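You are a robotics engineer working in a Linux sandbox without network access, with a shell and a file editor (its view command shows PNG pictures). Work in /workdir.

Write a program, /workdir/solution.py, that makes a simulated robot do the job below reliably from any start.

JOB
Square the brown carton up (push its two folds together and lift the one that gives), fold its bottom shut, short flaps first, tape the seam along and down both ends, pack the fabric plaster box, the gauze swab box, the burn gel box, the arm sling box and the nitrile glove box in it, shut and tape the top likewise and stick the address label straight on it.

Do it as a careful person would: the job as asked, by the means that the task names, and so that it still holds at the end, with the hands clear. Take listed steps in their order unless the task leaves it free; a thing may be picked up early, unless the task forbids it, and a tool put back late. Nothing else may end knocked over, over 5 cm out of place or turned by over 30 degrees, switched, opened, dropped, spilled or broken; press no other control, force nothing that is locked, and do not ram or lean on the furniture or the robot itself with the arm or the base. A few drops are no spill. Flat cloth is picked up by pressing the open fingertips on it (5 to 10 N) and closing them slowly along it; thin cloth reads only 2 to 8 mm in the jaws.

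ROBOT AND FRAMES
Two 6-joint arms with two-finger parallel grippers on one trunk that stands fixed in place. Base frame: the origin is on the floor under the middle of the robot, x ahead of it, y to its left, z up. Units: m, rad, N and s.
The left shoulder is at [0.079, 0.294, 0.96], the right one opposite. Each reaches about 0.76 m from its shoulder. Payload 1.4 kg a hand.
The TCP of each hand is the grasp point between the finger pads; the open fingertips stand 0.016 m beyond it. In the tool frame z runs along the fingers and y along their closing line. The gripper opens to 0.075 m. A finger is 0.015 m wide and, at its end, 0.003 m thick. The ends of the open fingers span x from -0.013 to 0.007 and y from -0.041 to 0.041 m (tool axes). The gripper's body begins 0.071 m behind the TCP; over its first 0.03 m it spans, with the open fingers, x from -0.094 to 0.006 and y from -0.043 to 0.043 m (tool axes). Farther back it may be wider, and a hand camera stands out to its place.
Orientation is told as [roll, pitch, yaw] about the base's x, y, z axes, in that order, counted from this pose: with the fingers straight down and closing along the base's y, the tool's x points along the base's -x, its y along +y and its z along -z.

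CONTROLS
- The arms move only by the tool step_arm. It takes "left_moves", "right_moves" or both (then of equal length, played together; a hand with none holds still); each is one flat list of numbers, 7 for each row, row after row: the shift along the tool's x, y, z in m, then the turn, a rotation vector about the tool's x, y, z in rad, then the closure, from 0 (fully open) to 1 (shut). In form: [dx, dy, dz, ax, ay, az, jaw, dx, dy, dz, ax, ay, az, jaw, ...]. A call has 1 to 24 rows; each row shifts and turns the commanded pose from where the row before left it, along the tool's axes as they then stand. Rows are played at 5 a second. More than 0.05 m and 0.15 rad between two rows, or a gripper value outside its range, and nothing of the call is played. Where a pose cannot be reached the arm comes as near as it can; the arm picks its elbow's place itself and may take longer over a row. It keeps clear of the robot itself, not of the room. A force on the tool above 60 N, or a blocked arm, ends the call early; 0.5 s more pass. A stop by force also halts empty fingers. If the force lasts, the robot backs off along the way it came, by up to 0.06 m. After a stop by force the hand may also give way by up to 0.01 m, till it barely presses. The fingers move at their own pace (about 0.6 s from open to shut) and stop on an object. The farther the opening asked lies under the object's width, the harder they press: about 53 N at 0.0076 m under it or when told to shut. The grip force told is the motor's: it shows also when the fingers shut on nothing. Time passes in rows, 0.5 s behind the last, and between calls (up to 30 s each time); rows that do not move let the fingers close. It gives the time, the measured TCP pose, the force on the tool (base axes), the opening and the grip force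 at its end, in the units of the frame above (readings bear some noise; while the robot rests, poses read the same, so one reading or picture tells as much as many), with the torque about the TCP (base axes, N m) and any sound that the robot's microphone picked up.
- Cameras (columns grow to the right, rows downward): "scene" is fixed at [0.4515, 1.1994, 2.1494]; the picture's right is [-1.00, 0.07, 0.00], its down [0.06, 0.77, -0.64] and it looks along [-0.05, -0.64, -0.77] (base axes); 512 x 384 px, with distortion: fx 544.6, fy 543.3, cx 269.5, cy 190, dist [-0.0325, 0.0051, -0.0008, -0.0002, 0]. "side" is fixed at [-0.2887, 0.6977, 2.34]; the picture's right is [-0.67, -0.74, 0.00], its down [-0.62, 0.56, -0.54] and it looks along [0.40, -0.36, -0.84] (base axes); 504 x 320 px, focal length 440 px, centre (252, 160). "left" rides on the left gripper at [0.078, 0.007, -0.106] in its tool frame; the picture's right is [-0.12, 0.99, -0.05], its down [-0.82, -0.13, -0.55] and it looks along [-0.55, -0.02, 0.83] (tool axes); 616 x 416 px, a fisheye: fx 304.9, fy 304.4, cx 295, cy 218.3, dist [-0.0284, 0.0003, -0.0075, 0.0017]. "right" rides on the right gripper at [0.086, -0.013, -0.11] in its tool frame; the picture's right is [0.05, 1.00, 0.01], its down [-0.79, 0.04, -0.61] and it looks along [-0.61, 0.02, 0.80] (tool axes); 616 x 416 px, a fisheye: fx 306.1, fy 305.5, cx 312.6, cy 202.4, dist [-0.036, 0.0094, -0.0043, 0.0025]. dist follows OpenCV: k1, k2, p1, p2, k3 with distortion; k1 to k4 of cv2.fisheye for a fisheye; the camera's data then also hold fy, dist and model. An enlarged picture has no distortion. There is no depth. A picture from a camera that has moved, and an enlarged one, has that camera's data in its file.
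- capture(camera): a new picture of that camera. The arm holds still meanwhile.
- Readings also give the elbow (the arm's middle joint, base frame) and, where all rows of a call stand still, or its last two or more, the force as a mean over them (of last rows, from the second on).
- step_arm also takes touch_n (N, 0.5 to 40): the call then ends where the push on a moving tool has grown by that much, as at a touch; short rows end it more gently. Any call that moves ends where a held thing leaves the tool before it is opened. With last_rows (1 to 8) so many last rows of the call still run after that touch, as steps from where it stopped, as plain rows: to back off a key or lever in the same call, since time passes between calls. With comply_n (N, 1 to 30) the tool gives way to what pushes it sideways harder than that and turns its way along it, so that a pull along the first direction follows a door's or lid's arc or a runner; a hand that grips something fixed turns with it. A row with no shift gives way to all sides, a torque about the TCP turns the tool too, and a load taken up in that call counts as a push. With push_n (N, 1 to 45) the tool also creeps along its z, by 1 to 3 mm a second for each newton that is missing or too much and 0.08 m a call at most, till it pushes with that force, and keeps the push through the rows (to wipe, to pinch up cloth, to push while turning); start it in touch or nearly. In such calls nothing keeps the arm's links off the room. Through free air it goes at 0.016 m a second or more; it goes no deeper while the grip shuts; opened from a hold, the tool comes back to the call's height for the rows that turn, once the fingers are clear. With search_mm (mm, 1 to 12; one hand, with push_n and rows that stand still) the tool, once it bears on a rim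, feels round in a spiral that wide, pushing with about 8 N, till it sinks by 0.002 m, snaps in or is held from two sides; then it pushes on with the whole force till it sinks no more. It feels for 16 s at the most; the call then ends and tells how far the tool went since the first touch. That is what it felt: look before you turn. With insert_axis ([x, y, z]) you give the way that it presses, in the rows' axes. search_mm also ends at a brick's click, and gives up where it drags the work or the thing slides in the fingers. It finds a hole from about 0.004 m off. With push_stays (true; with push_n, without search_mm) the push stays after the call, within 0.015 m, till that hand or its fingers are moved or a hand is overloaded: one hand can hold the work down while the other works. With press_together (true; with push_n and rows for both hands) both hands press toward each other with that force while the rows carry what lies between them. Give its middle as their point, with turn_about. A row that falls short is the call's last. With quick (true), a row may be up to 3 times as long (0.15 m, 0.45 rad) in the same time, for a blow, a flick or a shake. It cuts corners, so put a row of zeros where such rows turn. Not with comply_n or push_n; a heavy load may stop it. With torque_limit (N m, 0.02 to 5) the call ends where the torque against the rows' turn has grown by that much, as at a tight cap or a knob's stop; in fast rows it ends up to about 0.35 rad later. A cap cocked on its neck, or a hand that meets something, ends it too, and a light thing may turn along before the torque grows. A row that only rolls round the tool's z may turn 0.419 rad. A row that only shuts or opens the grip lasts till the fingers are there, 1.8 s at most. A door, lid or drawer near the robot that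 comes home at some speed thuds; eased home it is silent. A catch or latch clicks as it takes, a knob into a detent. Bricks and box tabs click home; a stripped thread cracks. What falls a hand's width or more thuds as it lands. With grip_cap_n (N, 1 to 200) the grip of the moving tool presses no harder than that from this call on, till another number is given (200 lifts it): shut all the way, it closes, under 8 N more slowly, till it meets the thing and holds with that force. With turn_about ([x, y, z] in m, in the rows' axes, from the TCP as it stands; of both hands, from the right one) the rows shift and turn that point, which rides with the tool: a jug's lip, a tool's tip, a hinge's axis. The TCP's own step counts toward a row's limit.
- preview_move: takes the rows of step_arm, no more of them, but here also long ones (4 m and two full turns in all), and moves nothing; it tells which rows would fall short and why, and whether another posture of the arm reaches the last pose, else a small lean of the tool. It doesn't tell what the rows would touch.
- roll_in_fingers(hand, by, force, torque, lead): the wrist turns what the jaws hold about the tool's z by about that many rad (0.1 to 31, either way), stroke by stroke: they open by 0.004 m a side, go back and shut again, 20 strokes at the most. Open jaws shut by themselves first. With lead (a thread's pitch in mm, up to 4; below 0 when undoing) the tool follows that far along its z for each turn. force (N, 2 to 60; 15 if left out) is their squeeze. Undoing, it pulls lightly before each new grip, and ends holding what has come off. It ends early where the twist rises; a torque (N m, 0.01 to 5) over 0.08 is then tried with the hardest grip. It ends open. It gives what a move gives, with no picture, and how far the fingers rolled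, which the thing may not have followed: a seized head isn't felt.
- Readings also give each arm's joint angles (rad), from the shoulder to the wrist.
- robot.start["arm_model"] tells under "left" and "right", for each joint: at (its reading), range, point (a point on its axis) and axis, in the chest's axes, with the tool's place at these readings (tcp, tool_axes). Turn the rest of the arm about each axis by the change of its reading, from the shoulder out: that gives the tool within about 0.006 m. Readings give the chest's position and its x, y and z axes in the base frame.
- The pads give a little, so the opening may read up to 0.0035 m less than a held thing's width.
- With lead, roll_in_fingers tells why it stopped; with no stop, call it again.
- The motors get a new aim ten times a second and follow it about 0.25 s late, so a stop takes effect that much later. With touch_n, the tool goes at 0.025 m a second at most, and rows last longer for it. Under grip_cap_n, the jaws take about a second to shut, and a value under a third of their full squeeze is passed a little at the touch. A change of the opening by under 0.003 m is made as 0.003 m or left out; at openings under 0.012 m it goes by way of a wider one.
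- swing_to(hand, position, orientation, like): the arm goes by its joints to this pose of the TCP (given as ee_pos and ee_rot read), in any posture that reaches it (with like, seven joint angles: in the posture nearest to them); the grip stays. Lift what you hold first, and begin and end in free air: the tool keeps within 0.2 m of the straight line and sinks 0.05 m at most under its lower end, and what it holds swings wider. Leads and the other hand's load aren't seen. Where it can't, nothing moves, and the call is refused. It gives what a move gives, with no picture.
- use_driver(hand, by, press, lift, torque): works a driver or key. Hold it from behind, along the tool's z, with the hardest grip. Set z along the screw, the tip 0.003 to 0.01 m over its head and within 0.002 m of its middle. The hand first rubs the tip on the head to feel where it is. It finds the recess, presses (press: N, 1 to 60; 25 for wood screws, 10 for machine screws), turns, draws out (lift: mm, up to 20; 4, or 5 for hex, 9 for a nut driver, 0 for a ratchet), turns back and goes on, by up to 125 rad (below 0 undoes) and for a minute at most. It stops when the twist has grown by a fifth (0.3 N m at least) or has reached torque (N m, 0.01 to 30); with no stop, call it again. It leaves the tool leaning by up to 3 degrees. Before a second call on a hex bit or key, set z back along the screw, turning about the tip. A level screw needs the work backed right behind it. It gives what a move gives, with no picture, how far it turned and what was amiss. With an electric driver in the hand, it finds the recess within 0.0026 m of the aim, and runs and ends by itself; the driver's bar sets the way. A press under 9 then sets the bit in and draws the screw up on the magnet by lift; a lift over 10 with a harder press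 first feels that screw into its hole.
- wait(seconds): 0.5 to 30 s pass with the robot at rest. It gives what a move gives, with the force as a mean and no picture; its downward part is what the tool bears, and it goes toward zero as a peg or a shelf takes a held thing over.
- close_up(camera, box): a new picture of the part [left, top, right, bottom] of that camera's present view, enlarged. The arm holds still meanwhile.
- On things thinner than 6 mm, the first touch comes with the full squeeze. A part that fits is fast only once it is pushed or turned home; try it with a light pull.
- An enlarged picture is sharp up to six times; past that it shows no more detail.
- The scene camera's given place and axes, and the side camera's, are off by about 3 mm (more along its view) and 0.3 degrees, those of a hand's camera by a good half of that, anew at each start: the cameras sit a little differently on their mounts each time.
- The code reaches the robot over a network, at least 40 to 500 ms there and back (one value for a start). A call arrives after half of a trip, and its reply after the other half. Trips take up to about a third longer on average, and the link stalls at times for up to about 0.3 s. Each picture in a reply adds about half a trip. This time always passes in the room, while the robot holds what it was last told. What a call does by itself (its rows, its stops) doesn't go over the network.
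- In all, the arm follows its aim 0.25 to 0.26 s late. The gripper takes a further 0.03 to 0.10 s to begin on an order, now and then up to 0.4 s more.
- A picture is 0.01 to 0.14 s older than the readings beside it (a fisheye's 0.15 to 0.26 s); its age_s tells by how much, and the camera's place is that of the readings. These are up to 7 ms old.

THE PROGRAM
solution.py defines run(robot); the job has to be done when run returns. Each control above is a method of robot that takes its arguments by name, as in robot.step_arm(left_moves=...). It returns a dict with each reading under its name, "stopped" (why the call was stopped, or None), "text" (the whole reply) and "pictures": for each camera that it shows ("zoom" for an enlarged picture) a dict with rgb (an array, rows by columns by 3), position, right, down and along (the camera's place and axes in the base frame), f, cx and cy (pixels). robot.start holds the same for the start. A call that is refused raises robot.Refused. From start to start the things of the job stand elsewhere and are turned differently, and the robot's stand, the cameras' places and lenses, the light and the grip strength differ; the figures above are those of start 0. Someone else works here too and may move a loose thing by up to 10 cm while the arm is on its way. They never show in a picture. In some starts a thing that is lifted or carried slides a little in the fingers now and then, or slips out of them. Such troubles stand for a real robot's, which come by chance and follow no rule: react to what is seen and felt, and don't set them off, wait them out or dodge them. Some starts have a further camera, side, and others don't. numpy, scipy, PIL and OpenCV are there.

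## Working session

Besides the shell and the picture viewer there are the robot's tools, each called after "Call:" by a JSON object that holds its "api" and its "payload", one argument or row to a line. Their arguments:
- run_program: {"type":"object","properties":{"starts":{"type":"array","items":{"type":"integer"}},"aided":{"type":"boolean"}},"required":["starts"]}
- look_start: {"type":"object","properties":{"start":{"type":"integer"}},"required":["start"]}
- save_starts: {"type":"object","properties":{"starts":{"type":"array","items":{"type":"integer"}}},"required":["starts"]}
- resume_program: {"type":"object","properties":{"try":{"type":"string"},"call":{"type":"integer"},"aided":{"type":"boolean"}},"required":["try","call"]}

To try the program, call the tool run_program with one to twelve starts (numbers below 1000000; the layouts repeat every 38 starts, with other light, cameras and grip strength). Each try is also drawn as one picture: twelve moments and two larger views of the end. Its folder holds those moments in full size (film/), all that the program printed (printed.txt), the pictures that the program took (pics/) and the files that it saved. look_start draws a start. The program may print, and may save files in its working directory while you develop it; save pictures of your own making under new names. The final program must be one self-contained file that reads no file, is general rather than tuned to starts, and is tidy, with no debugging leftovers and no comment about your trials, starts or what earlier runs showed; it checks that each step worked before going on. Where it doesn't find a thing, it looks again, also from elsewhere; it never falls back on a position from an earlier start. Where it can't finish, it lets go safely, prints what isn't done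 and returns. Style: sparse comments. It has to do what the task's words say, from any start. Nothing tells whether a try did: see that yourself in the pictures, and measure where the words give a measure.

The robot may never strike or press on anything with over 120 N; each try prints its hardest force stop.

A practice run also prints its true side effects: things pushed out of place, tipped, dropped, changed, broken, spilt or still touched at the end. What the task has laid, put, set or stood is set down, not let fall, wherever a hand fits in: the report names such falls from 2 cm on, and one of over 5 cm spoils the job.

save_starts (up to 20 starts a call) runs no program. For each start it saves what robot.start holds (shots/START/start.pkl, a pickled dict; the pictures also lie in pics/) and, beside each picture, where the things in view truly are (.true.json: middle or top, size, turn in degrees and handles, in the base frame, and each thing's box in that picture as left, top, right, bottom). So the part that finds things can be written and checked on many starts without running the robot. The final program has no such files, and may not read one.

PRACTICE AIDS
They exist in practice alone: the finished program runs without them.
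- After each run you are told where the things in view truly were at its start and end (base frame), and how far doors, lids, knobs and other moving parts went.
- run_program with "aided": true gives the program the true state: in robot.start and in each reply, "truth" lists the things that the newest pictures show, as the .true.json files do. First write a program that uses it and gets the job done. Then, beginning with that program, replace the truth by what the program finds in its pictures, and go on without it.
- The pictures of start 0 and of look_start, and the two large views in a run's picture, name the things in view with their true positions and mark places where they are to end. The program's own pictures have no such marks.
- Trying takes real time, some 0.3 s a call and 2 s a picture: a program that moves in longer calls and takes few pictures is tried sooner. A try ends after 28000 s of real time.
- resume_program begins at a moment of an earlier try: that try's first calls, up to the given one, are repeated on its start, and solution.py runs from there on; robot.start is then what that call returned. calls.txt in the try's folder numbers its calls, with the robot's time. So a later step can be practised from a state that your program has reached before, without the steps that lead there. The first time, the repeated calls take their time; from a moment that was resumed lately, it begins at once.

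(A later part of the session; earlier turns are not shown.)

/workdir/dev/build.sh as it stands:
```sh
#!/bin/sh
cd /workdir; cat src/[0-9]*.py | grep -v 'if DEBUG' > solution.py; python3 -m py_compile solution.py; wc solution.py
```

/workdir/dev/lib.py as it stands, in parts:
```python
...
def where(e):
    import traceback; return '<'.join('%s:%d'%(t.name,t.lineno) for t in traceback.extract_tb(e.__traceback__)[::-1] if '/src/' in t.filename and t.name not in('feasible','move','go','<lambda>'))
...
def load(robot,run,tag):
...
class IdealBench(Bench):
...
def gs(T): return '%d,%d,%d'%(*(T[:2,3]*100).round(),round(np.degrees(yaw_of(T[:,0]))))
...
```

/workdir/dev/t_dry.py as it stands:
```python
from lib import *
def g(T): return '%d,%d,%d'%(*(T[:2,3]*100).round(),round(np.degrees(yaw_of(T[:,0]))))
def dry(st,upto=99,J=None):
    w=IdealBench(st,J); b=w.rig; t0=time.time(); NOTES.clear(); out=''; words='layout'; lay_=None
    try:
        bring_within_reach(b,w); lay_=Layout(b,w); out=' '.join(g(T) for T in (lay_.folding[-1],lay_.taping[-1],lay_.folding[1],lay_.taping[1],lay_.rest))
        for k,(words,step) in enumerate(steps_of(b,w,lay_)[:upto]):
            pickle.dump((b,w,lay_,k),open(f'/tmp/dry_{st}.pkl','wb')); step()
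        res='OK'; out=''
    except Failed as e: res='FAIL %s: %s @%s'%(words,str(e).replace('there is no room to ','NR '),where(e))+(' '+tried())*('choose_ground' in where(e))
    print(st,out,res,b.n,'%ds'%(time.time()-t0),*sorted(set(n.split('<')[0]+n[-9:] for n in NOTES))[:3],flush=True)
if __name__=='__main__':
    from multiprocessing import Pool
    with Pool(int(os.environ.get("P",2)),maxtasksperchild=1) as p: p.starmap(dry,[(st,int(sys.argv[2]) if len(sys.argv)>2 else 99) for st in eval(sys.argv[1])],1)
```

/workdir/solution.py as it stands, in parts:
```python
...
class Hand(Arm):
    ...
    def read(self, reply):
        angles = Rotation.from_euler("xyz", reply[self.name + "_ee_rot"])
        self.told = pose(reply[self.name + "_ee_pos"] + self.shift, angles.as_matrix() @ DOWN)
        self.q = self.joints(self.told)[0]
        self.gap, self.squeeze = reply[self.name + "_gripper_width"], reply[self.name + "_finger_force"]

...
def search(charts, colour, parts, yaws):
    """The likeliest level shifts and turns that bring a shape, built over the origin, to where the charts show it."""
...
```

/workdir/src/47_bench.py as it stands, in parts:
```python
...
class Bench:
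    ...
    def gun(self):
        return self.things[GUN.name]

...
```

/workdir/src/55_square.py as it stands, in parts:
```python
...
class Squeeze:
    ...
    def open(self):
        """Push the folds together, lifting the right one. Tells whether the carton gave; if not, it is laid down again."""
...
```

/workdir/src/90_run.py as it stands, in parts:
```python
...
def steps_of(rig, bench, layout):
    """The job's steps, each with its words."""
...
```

Call:
{"api": "save_starts", "payload": {
  "starts": [474]
}}

```text
shots/474: start.pkl, pics/000_scene.true.json, pics/000_right.true.json, pics/000_left.true.json, pics/000_side.true.json
```

```bash
cd /workdir && grep -n "make_room_to_turn" src/*.py | cut -c1-120; (dev/py t_dry.py '[18]+[k for k in range(38) if k!=18]' 11 > /tmp/dry_all.txt 2>&1 &) ; sleep 560; cat /tmp/dry_all.txt | cut -c1-200
```

```text
src/85_layout.py:133:    def make_room_to_turn(self):
src/90_run.py:15:            ("make room", layout.make_room_to_turn), ("turn the carton over", lambda: stand(rig, bench,
0  OK 323 35s
18  OK 393 46s
1  OK 336 36s
2  OK 338 38s
3  OK 360 48s
4  OK 367 55s
5  OK 349 47s limit r take:61 J4 -0.04
6  OK 331 34s
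7  OK 317 36s
8  OK 364 34s
10  OK 323 35s
9  OK 327 49s
11  OK 367 42s
12  OK 389 76s
13  OK 339 42s
15  OK 327 32s
14  OK 340 43s
17  OK 348 43s
16  OK 349 76s
19  OK 346 45s
20  OK 336 38s limit r take:61 J4 -0.04
21  OK 302 46s
22  OK 316 36s
24  OK 366 34s
23  OK 340 42s
```

```bash
cd /workdir; for i in $(seq 1 50); do pgrep -f t_dry.py >/dev/null || break; sleep 10; done; tail -n +26 /tmp/dry_all.txt | cut -c1-200; grep -c OK /tmp/dry_all.txt; cat > dev/t3.py <<'E'
from lib import *
rig0,w0,lay0=pickle.load(open('/workdir/runs/154_start474/ck_8.pkl','rb'))
w=IdealBench(18); rig=w.rig
for k in ('things','zones','table','top','walls','area','homes'): setattr(w,k,getattr(w0,k))
lay0.rig,lay0.bench=rig,w
for words,step in steps_of(rig,w,lay0)[8:]:
    try: step(); print(words,gs(w.gun.T))
    except Failed as e: print('FAIL',words,e,where(e)); break
E
dev/py t3.py
```

```text
25  OK 318 60s
26  OK 372 64s
28  OK 336 40s
27  OK 350 49s
29  OK 403 44s
30  OK 326 42s
32  OK 337 41s
31  OK 343 45s
33  OK 317 37s
34  OK 332 41s limit r take:61 J4 -0.04
36  OK 319 30s
35  OK 395 40s limit r take:61 J4 -0.03
37  OK 355 40s
38
make room 67,-30,15
turn the carton over 67,-30,15
pack the boxes 67,-30,15
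pack the boxes 67,-30,15
pack the boxes 67,-30,15
pack the boxes 67,-30,15
pack the boxes 67,-30,15
fold the top's short flaps 67,-30,15
fold the top's long flaps 67,-30,15
tape the top 42,-27,-60
stick the label on 42,-27,-60
stick the label on 42,-27,-60
stick the label on 42,-27,-60
put the tape gun back 53,-8,10
take the hands away 53,-8,10
```

```bash
cd /workdir && dev/build.sh && cp solution.py dev/final_v2.py.txt && python3 - <<'E'
import ast,re,collections
s=open('solution.py').read(); t=ast.parse(s)
words=collections.Counter(re.findall(r'[A-Za-z_]\w*',s))
names=[n.name for n in ast.walk(t) if isinstance(n,(ast.FunctionDef,ast.ClassDef))]
names+=[x.id for n in t.body if isinstance(n,ast.Assign) for tg in n.targets for x in ast.walk(tg) if isinstance(x,ast.Name)]
names+=[(a.asname or a.name) for n in t.body if isinstance(n,(ast.Import,ast.ImportFrom)) for a in n.names]
print('unused:',[n for n in names if words[n]<2 and not n.startswith('__')])
print([l for l in s.split('\n') if re.search(r'DEBUG|open\(|pickle|truth|imwrite|TODO',l)])
print(max(map(len,s.split('\n'))), s.count('print('))
E
head -22 solution.py
```

```text
  3107  19080 157946 solution.py
unused: []
['    def open(self):', '    if squeeze.open():']
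149 3
"""Erect a carton, tape its bottom, pack five boxes, tape its top and label it."""
import re
from dataclasses import dataclass, field, replace
from functools import cached_property, partial
from itertools import cycle, permutations, product

import cv2
import numpy as np
from scipy import sparse
from scipy.sparse.csgraph import connected_components, dijkstra
from scipy.spatial.distance import cdist
from scipy.spatial.transform import Rotation

X, Y, Z = np.eye(3)
DOWN = np.diag([-1.0, 1.0, -1.0])
rad = np.radians


class Failed(Exception):
    """A step could not be done."""
```

Call:
{"api": "run_program", "payload": {
  "starts": [495,499,503,507,512,516,521,525,530]
}}

```text
start 495: the program ran to its end; ended at 1719 s after 1112 calls; force stops 0; side effects: none; picture: runs/156_start495/film.png
truly, at the start (base frame, m): brown carton middle [0.449, -0.013, 0.733], turned -83.0 degrees; fabric plaster box middle [0.444, -0.491, 0.743], turned -47.0 degrees; brown carton inside top [0.405, -0.018, 0.809], turned -83.0 degrees; gauze swab box middle [0.507, 0.26, 0.749], turned -18.0 degrees; burn gel box middle [0.377, 0.138, 0.745], turned -113.0 degrees; arm sling box middle [0.62, -0.474, 0.745], turned 102.0 degrees; nitrile glove box middle [0.371, 0.323, 0.746], turned -136.0 degrees; address label middle [0.621, 0.225, 0.806], turned -75.0 degrees; brown carton back bottom flap middle [0.378, -0.172, 0.742], turned to 0.0 degrees (shut 90.0, open 0.0); brown carton front bottom flap middle [0.361, -0.023, 0.733], turned to 0.0 degrees (shut 90.0, open 0.0); brown carton left bottom flap middle [0.36, 0.012, 0.739], turned to 0.0 degrees (shut 90.0, open 0.0); brown carton back wall middle [0.466, -0.162, 0.742], turned to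 178.0 degrees (shut 90.0, open 0.0); brown carton left wall middle [0.445, 0.022, 0.739], turned to 2.0 degrees (shut 90.0, open 0.0); brown carton back top flap middle [0.555, -0.151, 0.742], turned to 0.0 degrees (shut 90.0, open 0.0); brown carton left top flap middle [0.529, 0.032, 0.739], turned to 0.0 degrees (shut 90.0, open 0.0); brown carton front top flap middle [0.537, -0.003, 0.733], turned to 0.0 degrees (shut 90.0, open 0.0)
truly, at the end (base frame, m): brown carton middle [0.524, -0.054, 0.783], turned -42.0 degrees; fabric plaster box middle [0.486, -0.157, 0.779], turned 129.0 degrees; brown carton inside top [0.473, -0.111, 0.739], turned -42.0 degrees; gauze swab box middle [0.531, -0.109, 0.756], turned 142.0 degrees; burn gel box middle [0.462, -0.047, 0.752], turned -53.0 degrees; arm sling box middle [0.49, -0.166, 0.752], turned -46.0 degrees; nitrile glove box middle [0.499, -0.08, 0.785], turned -41.0 degrees; address label middle [0.45, -0.14, 0.836], turned -133.0 degrees
truly, parts that move: brown carton back bottom flap turns from 90 (shut) to 0 (open) degrees: 0 at the start, -15.6 to 90.3 on the way, 90 at the end; brown carton front bottom flap turns from 90 (shut) to 0 (open) degrees: 0 at the start, -0.3 to 90.3 on the way, 90 at the end; brown carton left bottom flap turns from 90 (shut) to 0 (open) degrees: 0 at the start, 0 to 144.2 on the way, 89.7 at the end; brown carton back wall turns from 90 (shut) to 0 (open) degrees: 178 at the start, 45 to 178 on the way, 91.9 at the end; brown carton left wall turns from 90 (shut) to 0 (open) degrees: 2 at the start, 2 to 135 on the way, 88.1 at the end; brown carton back top flap turns from 90 (shut) to 0 (open) degrees: 0 at the start, -9.4 to 90.3 on the way, 90.2 at the end; brown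 carton left top flap turns from 90 (shut) to 0 (open) degrees: 0 at the start, -0.1 to 122.5 on the way, 89.9 at the end; brown carton front top flap turns from 90 (shut) to 0 (open) degrees: 0 at the start, -1.3 to 90.3 on the way, 90.2 at the end
The job is done.

start 499: the program ran to its end; ended at 2148 s after 1137 calls; force stops 0; side effects: none; picture: runs/156_start499/film.png
truly, at the start (base frame, m): brown carton middle [0.34, 0.115, 0.743], turned -87.0 degrees; fabric plaster box middle [0.282, 0.278, 0.753], turned -79.0 degrees; brown carton inside top [0.295, 0.113, 0.82], turned -87.0 degrees; gauze swab box middle [0.27, 0.375, 0.759], turned 160.0 degrees; burn gel box middle [0.428, 0.427, 0.755], turned 177.0 degrees; arm sling box middle [0.329, -0.408, 0.755], turned 79.0 degrees; nitrile glove box middle [0.424, -0.453, 0.756], turned 149.0 degrees; address label middle [0.48, 0.331, 0.816], turned -84.0 degrees; red tape gun middle [0.449, -0.278, 0.77], turned 0.0 degrees; brown carton right bottom flap middle [0.264, -0.074, 0.745], turned to -0.0 degrees (shut 90.0, open 0.0); brown carton right wall middle [0.348, -0.07, 0.745], turned to 2.0 degrees (shut 90.0, open 0.0); label feeder middle [0.515, 0.335, 0.779], turned -84.0 degrees; brown carton back bottom flap middle [0.258, -0.039, 0.752], turned to 0.0 degrees (shut 90.0, open 0.0); brown carton right top flap middle [0.433, -0.066, 0.745], turned to -0.0 degrees (shut 90.0, open 0.0); brown carton back wall middle [0.347, -0.035, 0.752], turned to 178.0 degrees (shut 90.0, open 0.0); brown carton left bottom flap middle [0.253, 0.146, 0.749], turned to 0.0 degrees (shut 90.0, open 0.0)
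truly, at the end (base frame, m): brown carton middle [0.474, -0.047, 0.793], turned -50.0 degrees; fabric plaster box middle [0.427, -0.151, 0.761], turned 119.0 degrees; gauze swab box middle [0.478, -0.1, 0.767], turned -42.0 degrees; burn gel box middle [0.422, -0.145, 0.787], turned -52.0 degrees; address label middle [0.446, -0.069, 0.846], turned -139.0 degrees; red tape gun middle [0.45, -0.293, 0.77], turned 1.0 degrees; label feeder middle [0.515, 0.335, 0.779], turned -84.0 degrees; brown carton back wall middle [0.357, -0.147, 0.794], turned to 90.3 degrees (shut 90.0, open 0.0)
truly, parts that move: brown carton right bottom flap turns from 90 (shut) to 0 (open) degrees: -0 at the start, -0 to 138.4 on the way, 89.7 at the end; brown carton right wall turns from 90 (shut) to 0 (open) degrees: 2 at the start, 2 to 135 on the way, 89.7 at the end; brown carton back bottom flap turns from 90 (shut) to 0 (open) degrees: 0 at the start, -27.6 to 90.3 on the way, 90 at the end; brown carton right top flap turns from 90 (shut) to 0 (open) degrees: -0 at the start, -0 to 119.8 on the way, 89.9 at the end; brown carton back wall turns from 90 (shut) to 0 (open) degrees: 178 at the start, 45 to 178 on the way, 90.3 at the end; brown carton left bottom flap turns from 90 (shut) to 0 (open) degrees: 0 at the start, 0 to 129.1 on the way, 89.7 at the end; brown carton back top flap turns from 90 (shut) to 0 (open) degrees: 0 at the start, -13.5 to 90.3 on the way, 90.2 at the end; brown carton left wall turns from 90 (shut) to 0 (open) degrees: 2 at the start, 2 to 135 on the way, 89.7 at the end
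trouble: a flap was not gripped
trouble: the nitrile glove box is no longer where it was
The job is done.

start 503: the program ran to its end; ended at 1668 s after 1008 calls; force stops 0; side effects: none; picture: runs/156_start503/film.png
truly, at the start (base frame, m): brown carton middle [0.347, 0.031, 0.752], turned -85.0 degrees; fabric plaster box middle [0.479, 0.33, 0.762], turned 124.0 degrees; brown carton inside top [0.303, 0.027, 0.828], turned -85.0 degrees; gauze swab box middle [0.313, 0.26, 0.768], turned 78.0 degrees; burn gel box middle [0.404, -0.518, 0.764], turned 91.0 degrees; arm sling box middle [0.313, 0.385, 0.764], turned 152.0 degrees; nitrile glove box middle [0.246, -0.513, 0.765], turned 6.0 degrees; address label middle [0.593, 0.217, 0.824], turned -95.0 degrees; brown carton left wall middle [0.344, 0.066, 0.758], turned to 2.0 degrees (shut 90.0, open 0.0); brown carton left top flap middle [0.428, 0.074, 0.758], turned to 0.0 degrees (shut 90.0, open 0.0); brown carton left bottom flap middle [0.259, 0.058, 0.758], turned to 0.0 degrees (shut 90.0, open 0.0); brown carton front top flap middle [0.435, 0.039, 0.752], turned to 0.0 degrees (shut 90.0, open 0.0); brown carton front bottom flap middle [0.259, 0.023, 0.752], turned to 0.0 degrees (shut 90.0, open 0.0); red tape gun middle [0.384, -0.306, 0.778], turned -31.0 degrees; label feeder middle [0.628, 0.214, 0.787], turned -95.0 degrees; brown carton back wall middle [0.361, -0.118, 0.76], turned to 178.0 degrees (shut 90.0, open 0.0)
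truly, at the end (base frame, m): brown carton middle [0.45, -0.083, 0.802], turned -58.0 degrees; address label middle [0.352, -0.148, 0.855], turned -148.0 degrees; red tape gun middle [0.368, -0.331, 0.778], turned -31.0 degrees; brown carton back wall middle [0.323, -0.17, 0.802], turned to 91.9 degrees (shut 90.0, open 0.0); brown carton back top flap middle [0.355, -0.149, 0.852], turned to 90.2 degrees (shut 90.0, open 0.0); brown carton right top flap middle [0.425, -0.189, 0.849], turned to 89.8 degrees (shut 90.0, open 0.0); brown carton right wall middle [0.447, -0.221, 0.802], turned to 88.1 degrees (shut 90.0, open 0.0)
truly, parts that move: brown carton left wall turns from 90 (shut) to 0 (open) degrees: 2 at the start, 2 to 135 on the way, 88.1 at the end; brown carton left top flap turns from 90 (shut) to 0 (open) degrees: 0 at the start, 0 to 117.2 on the way, 89.8 at the end; brown carton left bottom flap turns from 90 (shut) to 0 (open) degrees: 0 at the start, 0 to 145.3 on the way, 89.7 at the end; brown carton front top flap turns from 90 (shut) to 0 (open) degrees: 0 at the start, 0 to 89.9 on the way, 89.8 at the end; brown carton front bottom flap turns from 90 (shut) to 0 (open) degrees: 0 at the start, 0 to 90.2 on the way, 90 at the end; brown carton back wall turns from 90 (shut) to 0 (open) degrees: 178 at the start, 45 to 178 on the way, 91.9 at the end; brown carton right wall turns from 90 (shut) to 0 (open) degrees: 2 at the start, 2 to 92.4 on the way, 88.1 at the end; brown carton back bottom flap turns from 90 (shut) to 0 (open) degrees: 0.1 at the start, -29.8 to 90.4 on the way, 90 at the end
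trouble: the tape gun is no longer where it was
The job is done.

start 507: the program ran to its end; ended at 2043 s after 1290 calls; force stops 0; side effects: none; picture: runs/156_start507/film.png
truly, at the start (base frame, m): brown carton middle [0.464, 0.102, 0.738], turned -91.0 degrees; fabric plaster box middle [0.491, 0.312, 0.749], turned -113.0 degrees; brown carton inside top [0.419, 0.103, 0.815], turned -91.0 degrees; gauze swab box middle [0.365, 0.32, 0.755], turned 80.0 degrees; burn gel box middle [0.414, -0.386, 0.751], turned -45.0 degrees; arm sling box middle [0.364, 0.411, 0.751], turned -92.0 degrees; nitrile glove box middle [0.51, -0.446, 0.752], turned 2.0 degrees; address label middle [0.61, 0.323, 0.812], turned -110.0 degrees; red tape gun middle [0.479, -0.25, 0.766], turned 11.0 degrees; brown carton right bottom flap middle [0.374, -0.081, 0.741], turned to -0.0 degrees (shut 90.0, open 0.0); brown carton left bottom flap middle [0.38, 0.139, 0.745], turned to 0.0 degrees (shut 90.0, open 0.0)
truly, at the end (base frame, m): brown carton middle [0.51, 0.048, 0.789], turned -55.0 degrees; nitrile glove box middle [0.478, 0.023, 0.788], turned 134.0 degrees; address label middle [0.415, -0.022, 0.842], turned -147.0 degrees
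truly, parts that move: brown carton right bottom flap turns from 90 (shut) to 0 (open) degrees: -0 at the start, -0 to 154.6 on the way, 89.7 at the end; brown carton left bottom flap turns from 90 (shut) to 0 (open) degrees: 0 at the start, 0 to 147.6 on the way, 89.7 at the end; brown carton back bottom flap turns from 90 (shut) to 0 (open) degrees: 0 at the start, -13.4 to 90.4 on the way, 90 at the end; brown carton left wall turns from 90 (shut) to 0 (open) degrees: 2 at the start, 2 to 135 on the way, 88.7 at the end; brown carton front bottom flap turns from 90 (shut) to 0 (open) degrees: 0 at the start, 0 to 90.3 on the way, 90 at the end; brown carton left top flap turns from 90 (shut) to 0 (open) degrees: 0 at the start, 0 to 140.1 on the way, 89.9 at the end; brown carton front top flap turns from 90 (shut) to 0 (open) degrees: 0 at the start, -0.6 to 90.3 on the way, 90.2 at the end; brown carton back wall turns from 90 (shut) to 0 (open) degrees: 178 at the start, 45 to 178 on the way, 91.3 at the end
trouble: the fabric plaster box is no longer where it was
trouble: the near flap does not stay folded
trouble: the near flap does not stay folded
The job is done.

start 512: the program ran to its end; ended at 2047 s after 1081 calls; force stops 0; side effects: none; picture: runs/156_start512/film.png
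truly, at the start (base frame, m): brown carton middle [0.392, 0.218, 0.747], turned -71.0 degrees; fabric plaster box middle [0.274, 0.37, 0.757], turned -168.0 degrees; brown carton inside top [0.35, 0.203, 0.823], turned -71.0 degrees; gauze swab box middle [0.685, -0.18, 0.763], turned 3.0 degrees; burn gel box middle [0.318, 0.488, 0.759], turned 90.0 degrees; arm sling box middle [0.524, -0.27, 0.759], turned -15.0 degrees; nitrile glove box middle [0.25, 0.49, 0.76], turned -78.0 degrees; address label middle [0.501, 0.555, 0.82], turned -49.0 degrees; brown carton back bottom flap middle [0.357, 0.047, 0.756], turned to 0.0 degrees (shut 90.0, open 0.0); brown carton back wall middle [0.441, 0.077, 0.756], turned to 178.0 degrees (shut 90.0, open 0.0); brown carton front bottom flap middle [0.308, 0.189, 0.747], turned to 0.0 degrees (shut 90.0, open 0.0); brown carton left bottom flap middle [0.3, 0.223, 0.753], turned to 0.0 degrees (shut 90.0, open 0.0); brown carton left wall middle [0.38, 0.251, 0.753], turned to 2.0 degrees (shut 90.0, open 0.0); brown carton left top flap middle [0.461, 0.279, 0.753], turned to 0.0 degrees (shut 90.0, open 0.0); brown carton back top flap middle [0.525, 0.106, 0.756], turned to 0.0 degrees (shut 90.0, open 0.0); brown carton front top flap middle [0.476, 0.247, 0.747], turned to 0.0 degrees (shut 90.0, open 0.0)
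truly, at the end (base frame, m): brown carton middle [0.474, 0.209, 0.797], turned -42.0 degrees; fabric plaster box middle [0.439, 0.099, 0.765], turned -49.0 degrees; brown carton inside top [0.423, 0.152, 0.753], turned -42.0 degrees; gauze swab box middle [0.42, 0.21, 0.771], turned 131.0 degrees; burn gel box middle [0.435, 0.101, 0.792], turned -50.0 degrees; arm sling box middle [0.457, 0.175, 0.8], turned 129.0 degrees; nitrile glove box middle [0.487, 0.144, 0.767], turned 146.0 degrees; address label middle [0.4, 0.124, 0.85], turned -130.0 degrees
truly, parts that move: brown carton back bottom flap turns from 90 (shut) to 0 (open) degrees: 0 at the start, -12.4 to 90.3 on the way, 90 at the end; brown carton back wall turns from 90 (shut) to 0 (open) degrees: 178 at the start, 45 to 178 on the way, 91.7 at the end; brown carton front bottom flap turns from 90 (shut) to 0 (open) degrees: 0 at the start, 0 to 90.3 on the way, 90 at the end; brown carton left bottom flap turns from 90 (shut) to 0 (open) degrees: 0 at the start, 0 to 147.6 on the way, 89.7 at the end; brown carton left wall turns from 90 (shut) to 0 (open) degrees: 2 at the start, 2 to 135 on the way, 88.3 at the end; brown carton left top flap turns from 90 (shut) to 0 (open) degrees: 0 at the start, -0.1 to 134.2 on the way, 89.9 at the end; brown carton back top flap turns from 90 (shut) to 0 (open) degrees: 0 at the start, -7.2 to 90.3 on the way, 90.2 at the end; brown carton front top flap turns from 90 (shut) to 0 (open) degrees: 0 at the start, -0.1 to 90.3 on the way, 90.1 at the end
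The job is done.

start 516: the program ran to its end; ended at 2051 s after 1246 calls; force stops 0; side effects: none; picture: runs/156_start516/film.png
truly, at the start (base frame, m): brown carton middle [0.374, -0.124, 0.74], turned -80.0 degrees; fabric plaster box middle [0.355, 0.177, 0.75], turned 96.0 degrees; brown carton inside top [0.33, -0.132, 0.817], turned -80.0 degrees; gauze swab box middle [0.529, -0.646, 0.756], turned 6.0 degrees; burn gel box middle [0.416, 0.137, 0.752], turned -87.0 degrees; arm sling box middle [0.274, -0.534, 0.752], turned -139.0 degrees; nitrile glove box middle [0.425, 0.265, 0.753], turned -35.0 degrees; address label middle [0.654, 0.164, 0.813], turned -92.0 degrees; brown carton back bottom flap middle [0.313, -0.287, 0.748], turned to 0.0 degrees (shut 90.0, open 0.0); brown carton back wall middle [0.4, -0.271, 0.748], turned to 178.0 degrees (shut 90.0, open 0.0); brown carton front bottom flap middle [0.286, -0.139, 0.74], turned to 0.0 degrees (shut 90.0, open 0.0); brown carton back top flap middle [0.488, -0.256, 0.748], turned to 0.0 degrees (shut 90.0, open 0.0); red tape gun middle [0.423, -0.438, 0.767], turned -59.0 degrees; brown carton left bottom flap middle [0.284, -0.104, 0.747], turned to 0.0 degrees (shut 90.0, open 0.0); brown carton left wall middle [0.368, -0.089, 0.747], turned to 2.0 degrees (shut 90.0, open 0.0); brown carton front top flap middle [0.461, -0.108, 0.74], turned to 0.0 degrees (shut 90.0, open 0.0)
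truly, at the end (base frame, m): brown carton middle [0.461, -0.083, 0.79], turned -55.0 degrees; address label middle [0.431, -0.105, 0.843], turned -144.0 degrees; red tape gun middle [0.424, -0.439, 0.767], turned -58.0 degrees; brown carton back wall middle [0.338, -0.175, 0.79], turned to 91.9 degrees (shut 90.0, open 0.0); brown carton back top flap middle [0.369, -0.153, 0.841], turned to 90.2 degrees (shut 90.0, open 0.0); brown carton right top flap middle [0.441, -0.19, 0.837], turned to 89.9 degrees (shut 90.0, open 0.0); brown carton right wall middle [0.464, -0.221, 0.79], turned to 88.1 degrees (shut 90.0, open 0.0)
truly, parts that move: brown carton back bottom flap turns from 90 (shut) to 0 (open) degrees: 0 at the start, -26.5 to 90.3 on the way, 90 at the end; brown carton back wall turns from 90 (shut) to 0 (open) degrees: 178 at the start, 45 to 178 on the way, 91.9 at the end; brown carton front bottom flap turns from 90 (shut) to 0 (open) degrees: 0 at the start, 0 to 90.3 on the way, 90 at the end; brown carton back top flap turns from 90 (shut) to 0 (open) degrees: 0 at the start, -9.9 to 90.3 on the way, 90.2 at the end; brown carton left bottom flap turns from 90 (shut) to 0 (open) degrees: 0 at the start, 0 to 133 on the way, 89.7 at the end; brown carton left wall turns from 90 (shut) to 0 (open) degrees: 2 at the start, 2 to 135 on the way, 88.1 at the end; brown carton front top flap turns from 90 (shut) to 0 (open) degrees: 0 at the start, -0.7 to 90.3 on the way, 90.2 at the end; brown carton left top flap turns from 90 (shut) to 0 (open) degrees: 0 at the start, 0 to 135.4 on the way, 89.9 at the end
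trouble: the tape gun has turned in the fingers
trouble: there is no room to tape the carton
trouble: there is no room to tape the carton
The job is done.

start 521: the program ran to its end; ended at 2161 s after 1263 calls; force stops 1, the hardest at 61 N; side effects: none; picture: runs/156_start521/film.png
truly, at the start (base frame, m): brown carton middle [0.306, 0.167, 0.735], turned -62.0 degrees; fabric plaster box middle [0.248, 0.396, 0.745], turned 108.0 degrees; brown carton inside top [0.267, 0.145, 0.812], turned -62.0 degrees; gauze swab box middle [0.392, -0.362, 0.75], turned -14.0 degrees; burn gel box middle [0.222, 0.497, 0.747], turned -13.0 degrees; arm sling box middle [0.363, 0.45, 0.747], turned 52.0 degrees; nitrile glove box middle [0.647, -0.288, 0.748], turned -31.0 degrees; address label middle [0.488, 0.469, 0.808], turned -61.0 degrees; brown carton back bottom flap middle [0.297, -0.008, 0.743], turned to 0.1 degrees (shut 90.0, open 0.0); brown carton back wall middle [0.376, 0.034, 0.743], turned to 178.0 degrees (shut 90.0, open 0.0); brown carton front bottom flap middle [0.227, 0.125, 0.735], turned to 0.0 degrees (shut 90.0, open 0.0); brown carton left bottom flap middle [0.214, 0.158, 0.741], turned to 0.0 degrees (shut 90.0, open 0.0); brown carton left top flap middle [0.364, 0.237, 0.742], turned to 0.0 degrees (shut 90.0, open 0.0); brown carton left wall middle [0.289, 0.198, 0.742], turned to 2.0 degrees (shut 90.0, open 0.0); brown carton back top flap middle [0.454, 0.076, 0.743], turned to 0.0 degrees (shut 90.0, open 0.0); brown carton front top flap middle [0.384, 0.208, 0.735], turned to 0.0 degrees (shut 90.0, open 0.0)
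truly, at the end (base frame, m): brown carton middle [0.442, 0.185, 0.785], turned -86.0 degrees; address label middle [0.33, 0.174, 0.838], turned -175.0 degrees; brown carton left top flap middle [0.362, 0.251, 0.832], turned to 89.9 degrees (shut 90.0, open 0.0); brown carton left wall middle [0.358, 0.289, 0.785], turned to 87.6 degrees (shut 90.0, open 0.0); brown carton back top flap middle [0.327, 0.172, 0.836], turned to 90.2 degrees (shut 90.0, open 0.0); brown carton back wall middle [0.289, 0.169, 0.785], turned to 92.4 degrees (shut 90.0, open 0.0); brown carton front top flap middle [0.404, 0.183, 0.836], turned to 90.2 degrees (shut 90.0, open 0.0); brown carton right top flap middle [0.369, 0.104, 0.832], turned to 89.9 degrees (shut 90.0, open 0.0)
truly, parts that move: brown carton back bottom flap turns from 90 (shut) to 0 (open) degrees: 0.1 at the start, -15.9 to 90.3 on the way, 90 at the end; brown carton back wall turns from 90 (shut) to 0 (open) degrees: 178 at the start, 45 to 178 on the way, 92.4 at the end; brown carton front bottom flap turns from 90 (shut) to 0 (open) degrees: 0 at the start, 0 to 90.3 on the way, 90 at the end; brown carton left bottom flap turns from 90 (shut) to 0 (open) degrees: 0 at the start, 0 to 145.8 on the way, 89.7 at the end; brown carton left top flap turns from 90 (shut) to 0 (open) degrees: 0 at the start, 0 to 143.6 on the way, 89.9 at the end; brown carton left wall turns from 90 (shut) to 0 (open) degrees: 2 at the start, 2 to 135 on the way, 87.6 at the end; brown carton back top flap turns from 90 (shut) to 0 (open) degrees: 0 at the start, -9.7 to 90.3 on the way, 90.2 at the end; brown carton front top flap turns from 90 (shut) to 0 (open) degrees: 0 at the start, -0.8 to 90.3 on the way, 90.2 at the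 end
trouble: a pose was out of reach
trouble: a pose was out of reach
trouble: a pose was out of reach
trouble: a pose was out of reach
trouble: a move was stopped: stopped in row 9 (left hand): the force on the tool passed its limit at 61 N (the readings are from after the stop); the commanded pose is now the measured one
The job is done.

start 525: the program ran to its end; ended at 699 s after 413 calls; force stops 0; side effects: none; picture: runs/156_start525/film.png
truly, at the start (base frame, m): brown carton middle [0.48, 0.177, 0.752], turned -83.0 degrees; fabric plaster box middle [0.592, -0.289, 0.762], turned -1.0 degrees; brown carton inside top [0.436, 0.171, 0.828], turned -83.0 degrees; gauze swab box middle [0.469, 0.503, 0.768], turned -131.0 degrees; burn gel box middle [0.501, 0.318, 0.764], turned 4.0 degrees; arm sling box middle [0.37, 0.416, 0.764], turned -10.0 degrees; nitrile glove box middle [0.579, -0.37, 0.765], turned 35.0 degrees; address label middle [0.576, 0.435, 0.825], turned -83.0 degrees; brown carton back bottom flap middle [0.411, 0.017, 0.761], turned to 0.0 degrees (shut 90.0, open 0.0); brown carton front bottom flap middle [0.392, 0.166, 0.752], turned to 0.0 degrees (shut 90.0, open 0.0); brown carton back wall middle [0.499, 0.028, 0.761], turned to 178.0 degrees (shut 90.0, open 0.0); brown carton left bottom flap middle [0.392, 0.201, 0.758], turned to 0.0 degrees (shut 90.0, open 0.0); brown carton left wall middle [0.476, 0.212, 0.758], turned to 2.0 degrees (shut 90.0, open 0.0); brown carton back top flap middle [0.587, 0.039, 0.761], turned to 0.0 degrees (shut 90.0, open 0.0); red tape gun middle [0.544, -0.176, 0.779], turned 26.0 degrees; brown carton front top flap middle [0.569, 0.188, 0.752], turned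 to 0.0 degrees (shut 90.0, open 0.0)
truly, at the end (base frame, m): brown carton middle [0.369, 0.146, 0.876], turned 168.0 degrees; fabric plaster box middle [0.592, -0.289, 0.762], turned -1.0 degrees; brown carton inside top [0.353, 0.071, 0.921], turned 168.0 degrees; gauze swab box middle [0.469, 0.503, 0.768], turned -131.0 degrees; burn gel box middle [0.324, 0.498, 0.764], turned 30.0 degrees; arm sling box middle [0.37, 0.416, 0.764], turned -10.0 degrees; nitrile glove box middle [0.579, -0.37, 0.765], turned 35.0 degrees; address label middle [0.576, 0.435, 0.825], turned -83.0 degrees; red tape gun middle [0.422, -0.352, 0.779], turned -75.0 degrees; brown carton front bottom flap middle [0.369, 0.147, 0.965], turned to -1.4 degrees (shut 90.0, open 0.0); brown carton right bottom flap middle [0.241, 0.094, 0.959], turned to 21.0 degrees (shut 90.0, open 0.0); brown carton right wall middle [0.228, 0.1, 0.876], turned to 77.5 degrees (shut 90.0, open 0.0)
truly, parts that move: brown carton back bottom flap turns from 90 (shut) to 0 (open) degrees: 0 at the start, -8.6 to 1.1 on the way, -2.2 at the end; brown carton front bottom flap turns from 90 (shut) to 0 (open) degrees: 0 at the start, -2.3 to 0.1 on the way, -1.4 at the end; brown carton back wall turns from 90 (shut) to 0 (open) degrees: 178 at the start, 45 to 178 on the way, 102.5 at the end; brown carton left bottom flap turns from 90 (shut) to 0 (open) degrees: 0 at the start, 0 to 15.7 on the way, 4.8 at the end; brown carton left wall turns from 90 (shut) to 0 (open) degrees: 2 at the start, 2 to 135 on the way, 77.5 at the end; brown carton back top flap turns from 90 (shut) to 0 (open) degrees: 0 at the start, -0.2 to 0.1 on the way, -0.1 at the end; brown carton front top flap turns from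 90 (shut) to 0 (open) degrees: 0 at the start, 0 to 1 on the way, 1 at the end; brown carton left top flap turns from 90 (shut) to 0 (open) degrees: 0 at the start, 0 to 0 on the way, -0 at the end
trouble: there is no room to push the carton's folds
trouble: there is no room to push the carton's folds
trouble: a pose was out of reach
trouble: there is no room to move the carton
trouble: there is no room to move the carton
trouble: there is no room to move the carton
trouble: there is no room to move the carton
Stopped, because there is no room to move the carton. Not done: fold the bottom's short flaps, fold the bottom's long flaps, tape the bottom, make room, turn the carton over, pack the boxes, fold the top's short flaps, fold the top's long flaps, tape the top, stick the label on, put the tape gun back, take the hands away.

start 530: the program ran to its end; ended at 1701 s after 1004 calls; force stops 0; side effects: none; picture: runs/156_start530/film.png
truly, at the start (base frame, m): brown carton middle [0.477, 0.045, 0.746], turned -96.0 degrees; fabric plaster box middle [0.436, 0.368, 0.756], turned -91.0 degrees; brown carton inside top [0.433, 0.05, 0.823], turned -96.0 degrees; gauze swab box middle [0.595, 0.281, 0.762], turned 157.0 degrees; burn gel box middle [0.487, -0.476, 0.758], turned 37.0 degrees; arm sling box middle [0.417, 0.236, 0.758], turned -175.0 degrees; nitrile glove box middle [0.638, -0.486, 0.759], turned 24.0 degrees; address label middle [0.736, 0.262, 0.819], turned -88.0 degrees; red tape gun middle [0.564, -0.317, 0.773], turned 2.0 degrees; brown carton right bottom flap middle [0.374, -0.13, 0.748], turned to -0.0 degrees (shut 90.0, open 0.0); brown carton right wall middle [0.458, -0.139, 0.748], turned to 2.0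 degrees (shut 90.0, open 0.0); brown carton back bottom flap middle [0.373, -0.095, 0.755], turned to 0.0 degrees (shut 90.0, open 0.0); brown carton back wall middle [0.462, -0.104, 0.755], turned to 178.0 degrees (shut 90.0, open 0.0)
truly, at the end (base frame, m): brown carton middle [0.525, 0.063, 0.796], turned -35.0 degrees; fabric plaster box middle [0.508, -0.051, 0.763], turned 136.0 degrees; arm sling box middle [0.499, -0.042, 0.79], turned -34.0 degrees; address label middle [0.46, -0.028, 0.849], turned -125.0 degrees
truly, parts that move: brown carton right bottom flap turns from 90 (shut) to 0 (open) degrees: -0 at the start, -0 to 135.1 on the way, 89.7 at the end; brown carton right wall turns from 90 (shut) to 0 (open) degrees: 2 at the start, 2 to 135 on the way, 89.7 at the end; brown carton back bottom flap turns from 90 (shut) to 0 (open) degrees: 0 at the start, -9.6 to 90.3 on the way, 90 at the end; brown carton back wall turns from 90 (shut) to 0 (open) degrees: 178 at the start, 45 to 178 on the way, 90.3 at the end; brown carton left bottom flap turns from 90 (shut) to 0 (open) degrees: 0 at the start, 0 to 142.4 on the way, 89.7 at the end; brown carton front bottom flap turns from 90 (shut) to 0 (open) degrees: 0 at the start, 0 to 90.3 on the way, 90 at the end; brown carton left wall turns from 90 (shut) to 0 (open) degrees: 2 at the start, 2 to 135 on the way, 89.7 at the end; brown carton left top flap turns from 90 (shut) to 0 (open) degrees: 0 at the start, 0 to 114.6 on the way, 89.8 at the end
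trouble: the burn gel box is no longer where it was
trouble: the arm sling box has slipped out of the fingers
The job is done.
```

```bash
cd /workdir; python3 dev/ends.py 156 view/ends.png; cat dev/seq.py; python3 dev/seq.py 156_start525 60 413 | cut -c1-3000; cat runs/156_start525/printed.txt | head
```

```text
# seq.py RUN [from to]: compressed call sequence with picture numbers
import sys,glob,os,itertools
d='/workdir/runs/'+sys.argv[1]; a,b=(map(int,sys.argv[2:4]) if len(sys.argv)>2 else (0,9999))
calls=[l.split() for l in open(d+'/calls.txt') if l.strip()[:1].isdigit()]
pics=iter(sorted(int(os.path.basename(f).split('_')[0]) for f in glob.glob(d+'/pics/*zoom.png')))
rows=[(int(c[0]),c[3],next(pics,0) if c[3]=='close_up' else 0) for c in calls]; out=[]
for n,g in itertools.groupby([r for r in rows if a<=r[0]<=b],lambda r:r[1]):
    g=list(g); out.append({'step_arm':'s%d'%len(g),'close_up':'z%d@%d'%(len(g),g[0][2]),'capture':'C%d[%d]'%(len(g),g[0][0]),'wait':'W[%d]'%g[0][0],'swing_to':'SW[%d]'%g[0][0]}[n])
print(*out)
SW[60] s1 C1[62] SW[63] s1 C1[65] SW[66] s2 z2@79 s12 z2@96 s13 z2@114 s10 z1@128 s22 z3@154 s27 W[163] s6 z4@196 C2[174] z4@202 s5 z2@212 C4[187] s5 z2@223 C4[198] s14 z2@244 s12 W[230] s6 z2@267 s4 z2@274 s19 z2@297 s7 z2@307 s18 W[293] s6 z4@336 C2[304] z4@342 s4 z2@351 s20 W[336] s6 z4@382 C2[347] z4@388 s6 SW[359] s3 z4@404 C4[367] s5 z4@418 C4[380] s4 z4@430 C4[392] s4 z4@442 C4[404] s5
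trouble: there is no room to push the carton's folds
trouble: there is no room to push the carton's folds
trouble: a pose was out of reach
trouble: there is no room to move the carton
trouble: there is no room to move the carton
trouble: there is no room to move the carton
trouble: there is no room to move the carton
Stopped, because there is no room to move the carton. Not done: fold the bottom's short flaps, fold the bottom's long flaps, tape the bottom, make room, turn the carton over, pack the boxes, fold the top's short flaps, fold the top's long flaps, tape the top, stick the label on, put the tape gun back, take the hands away.
```

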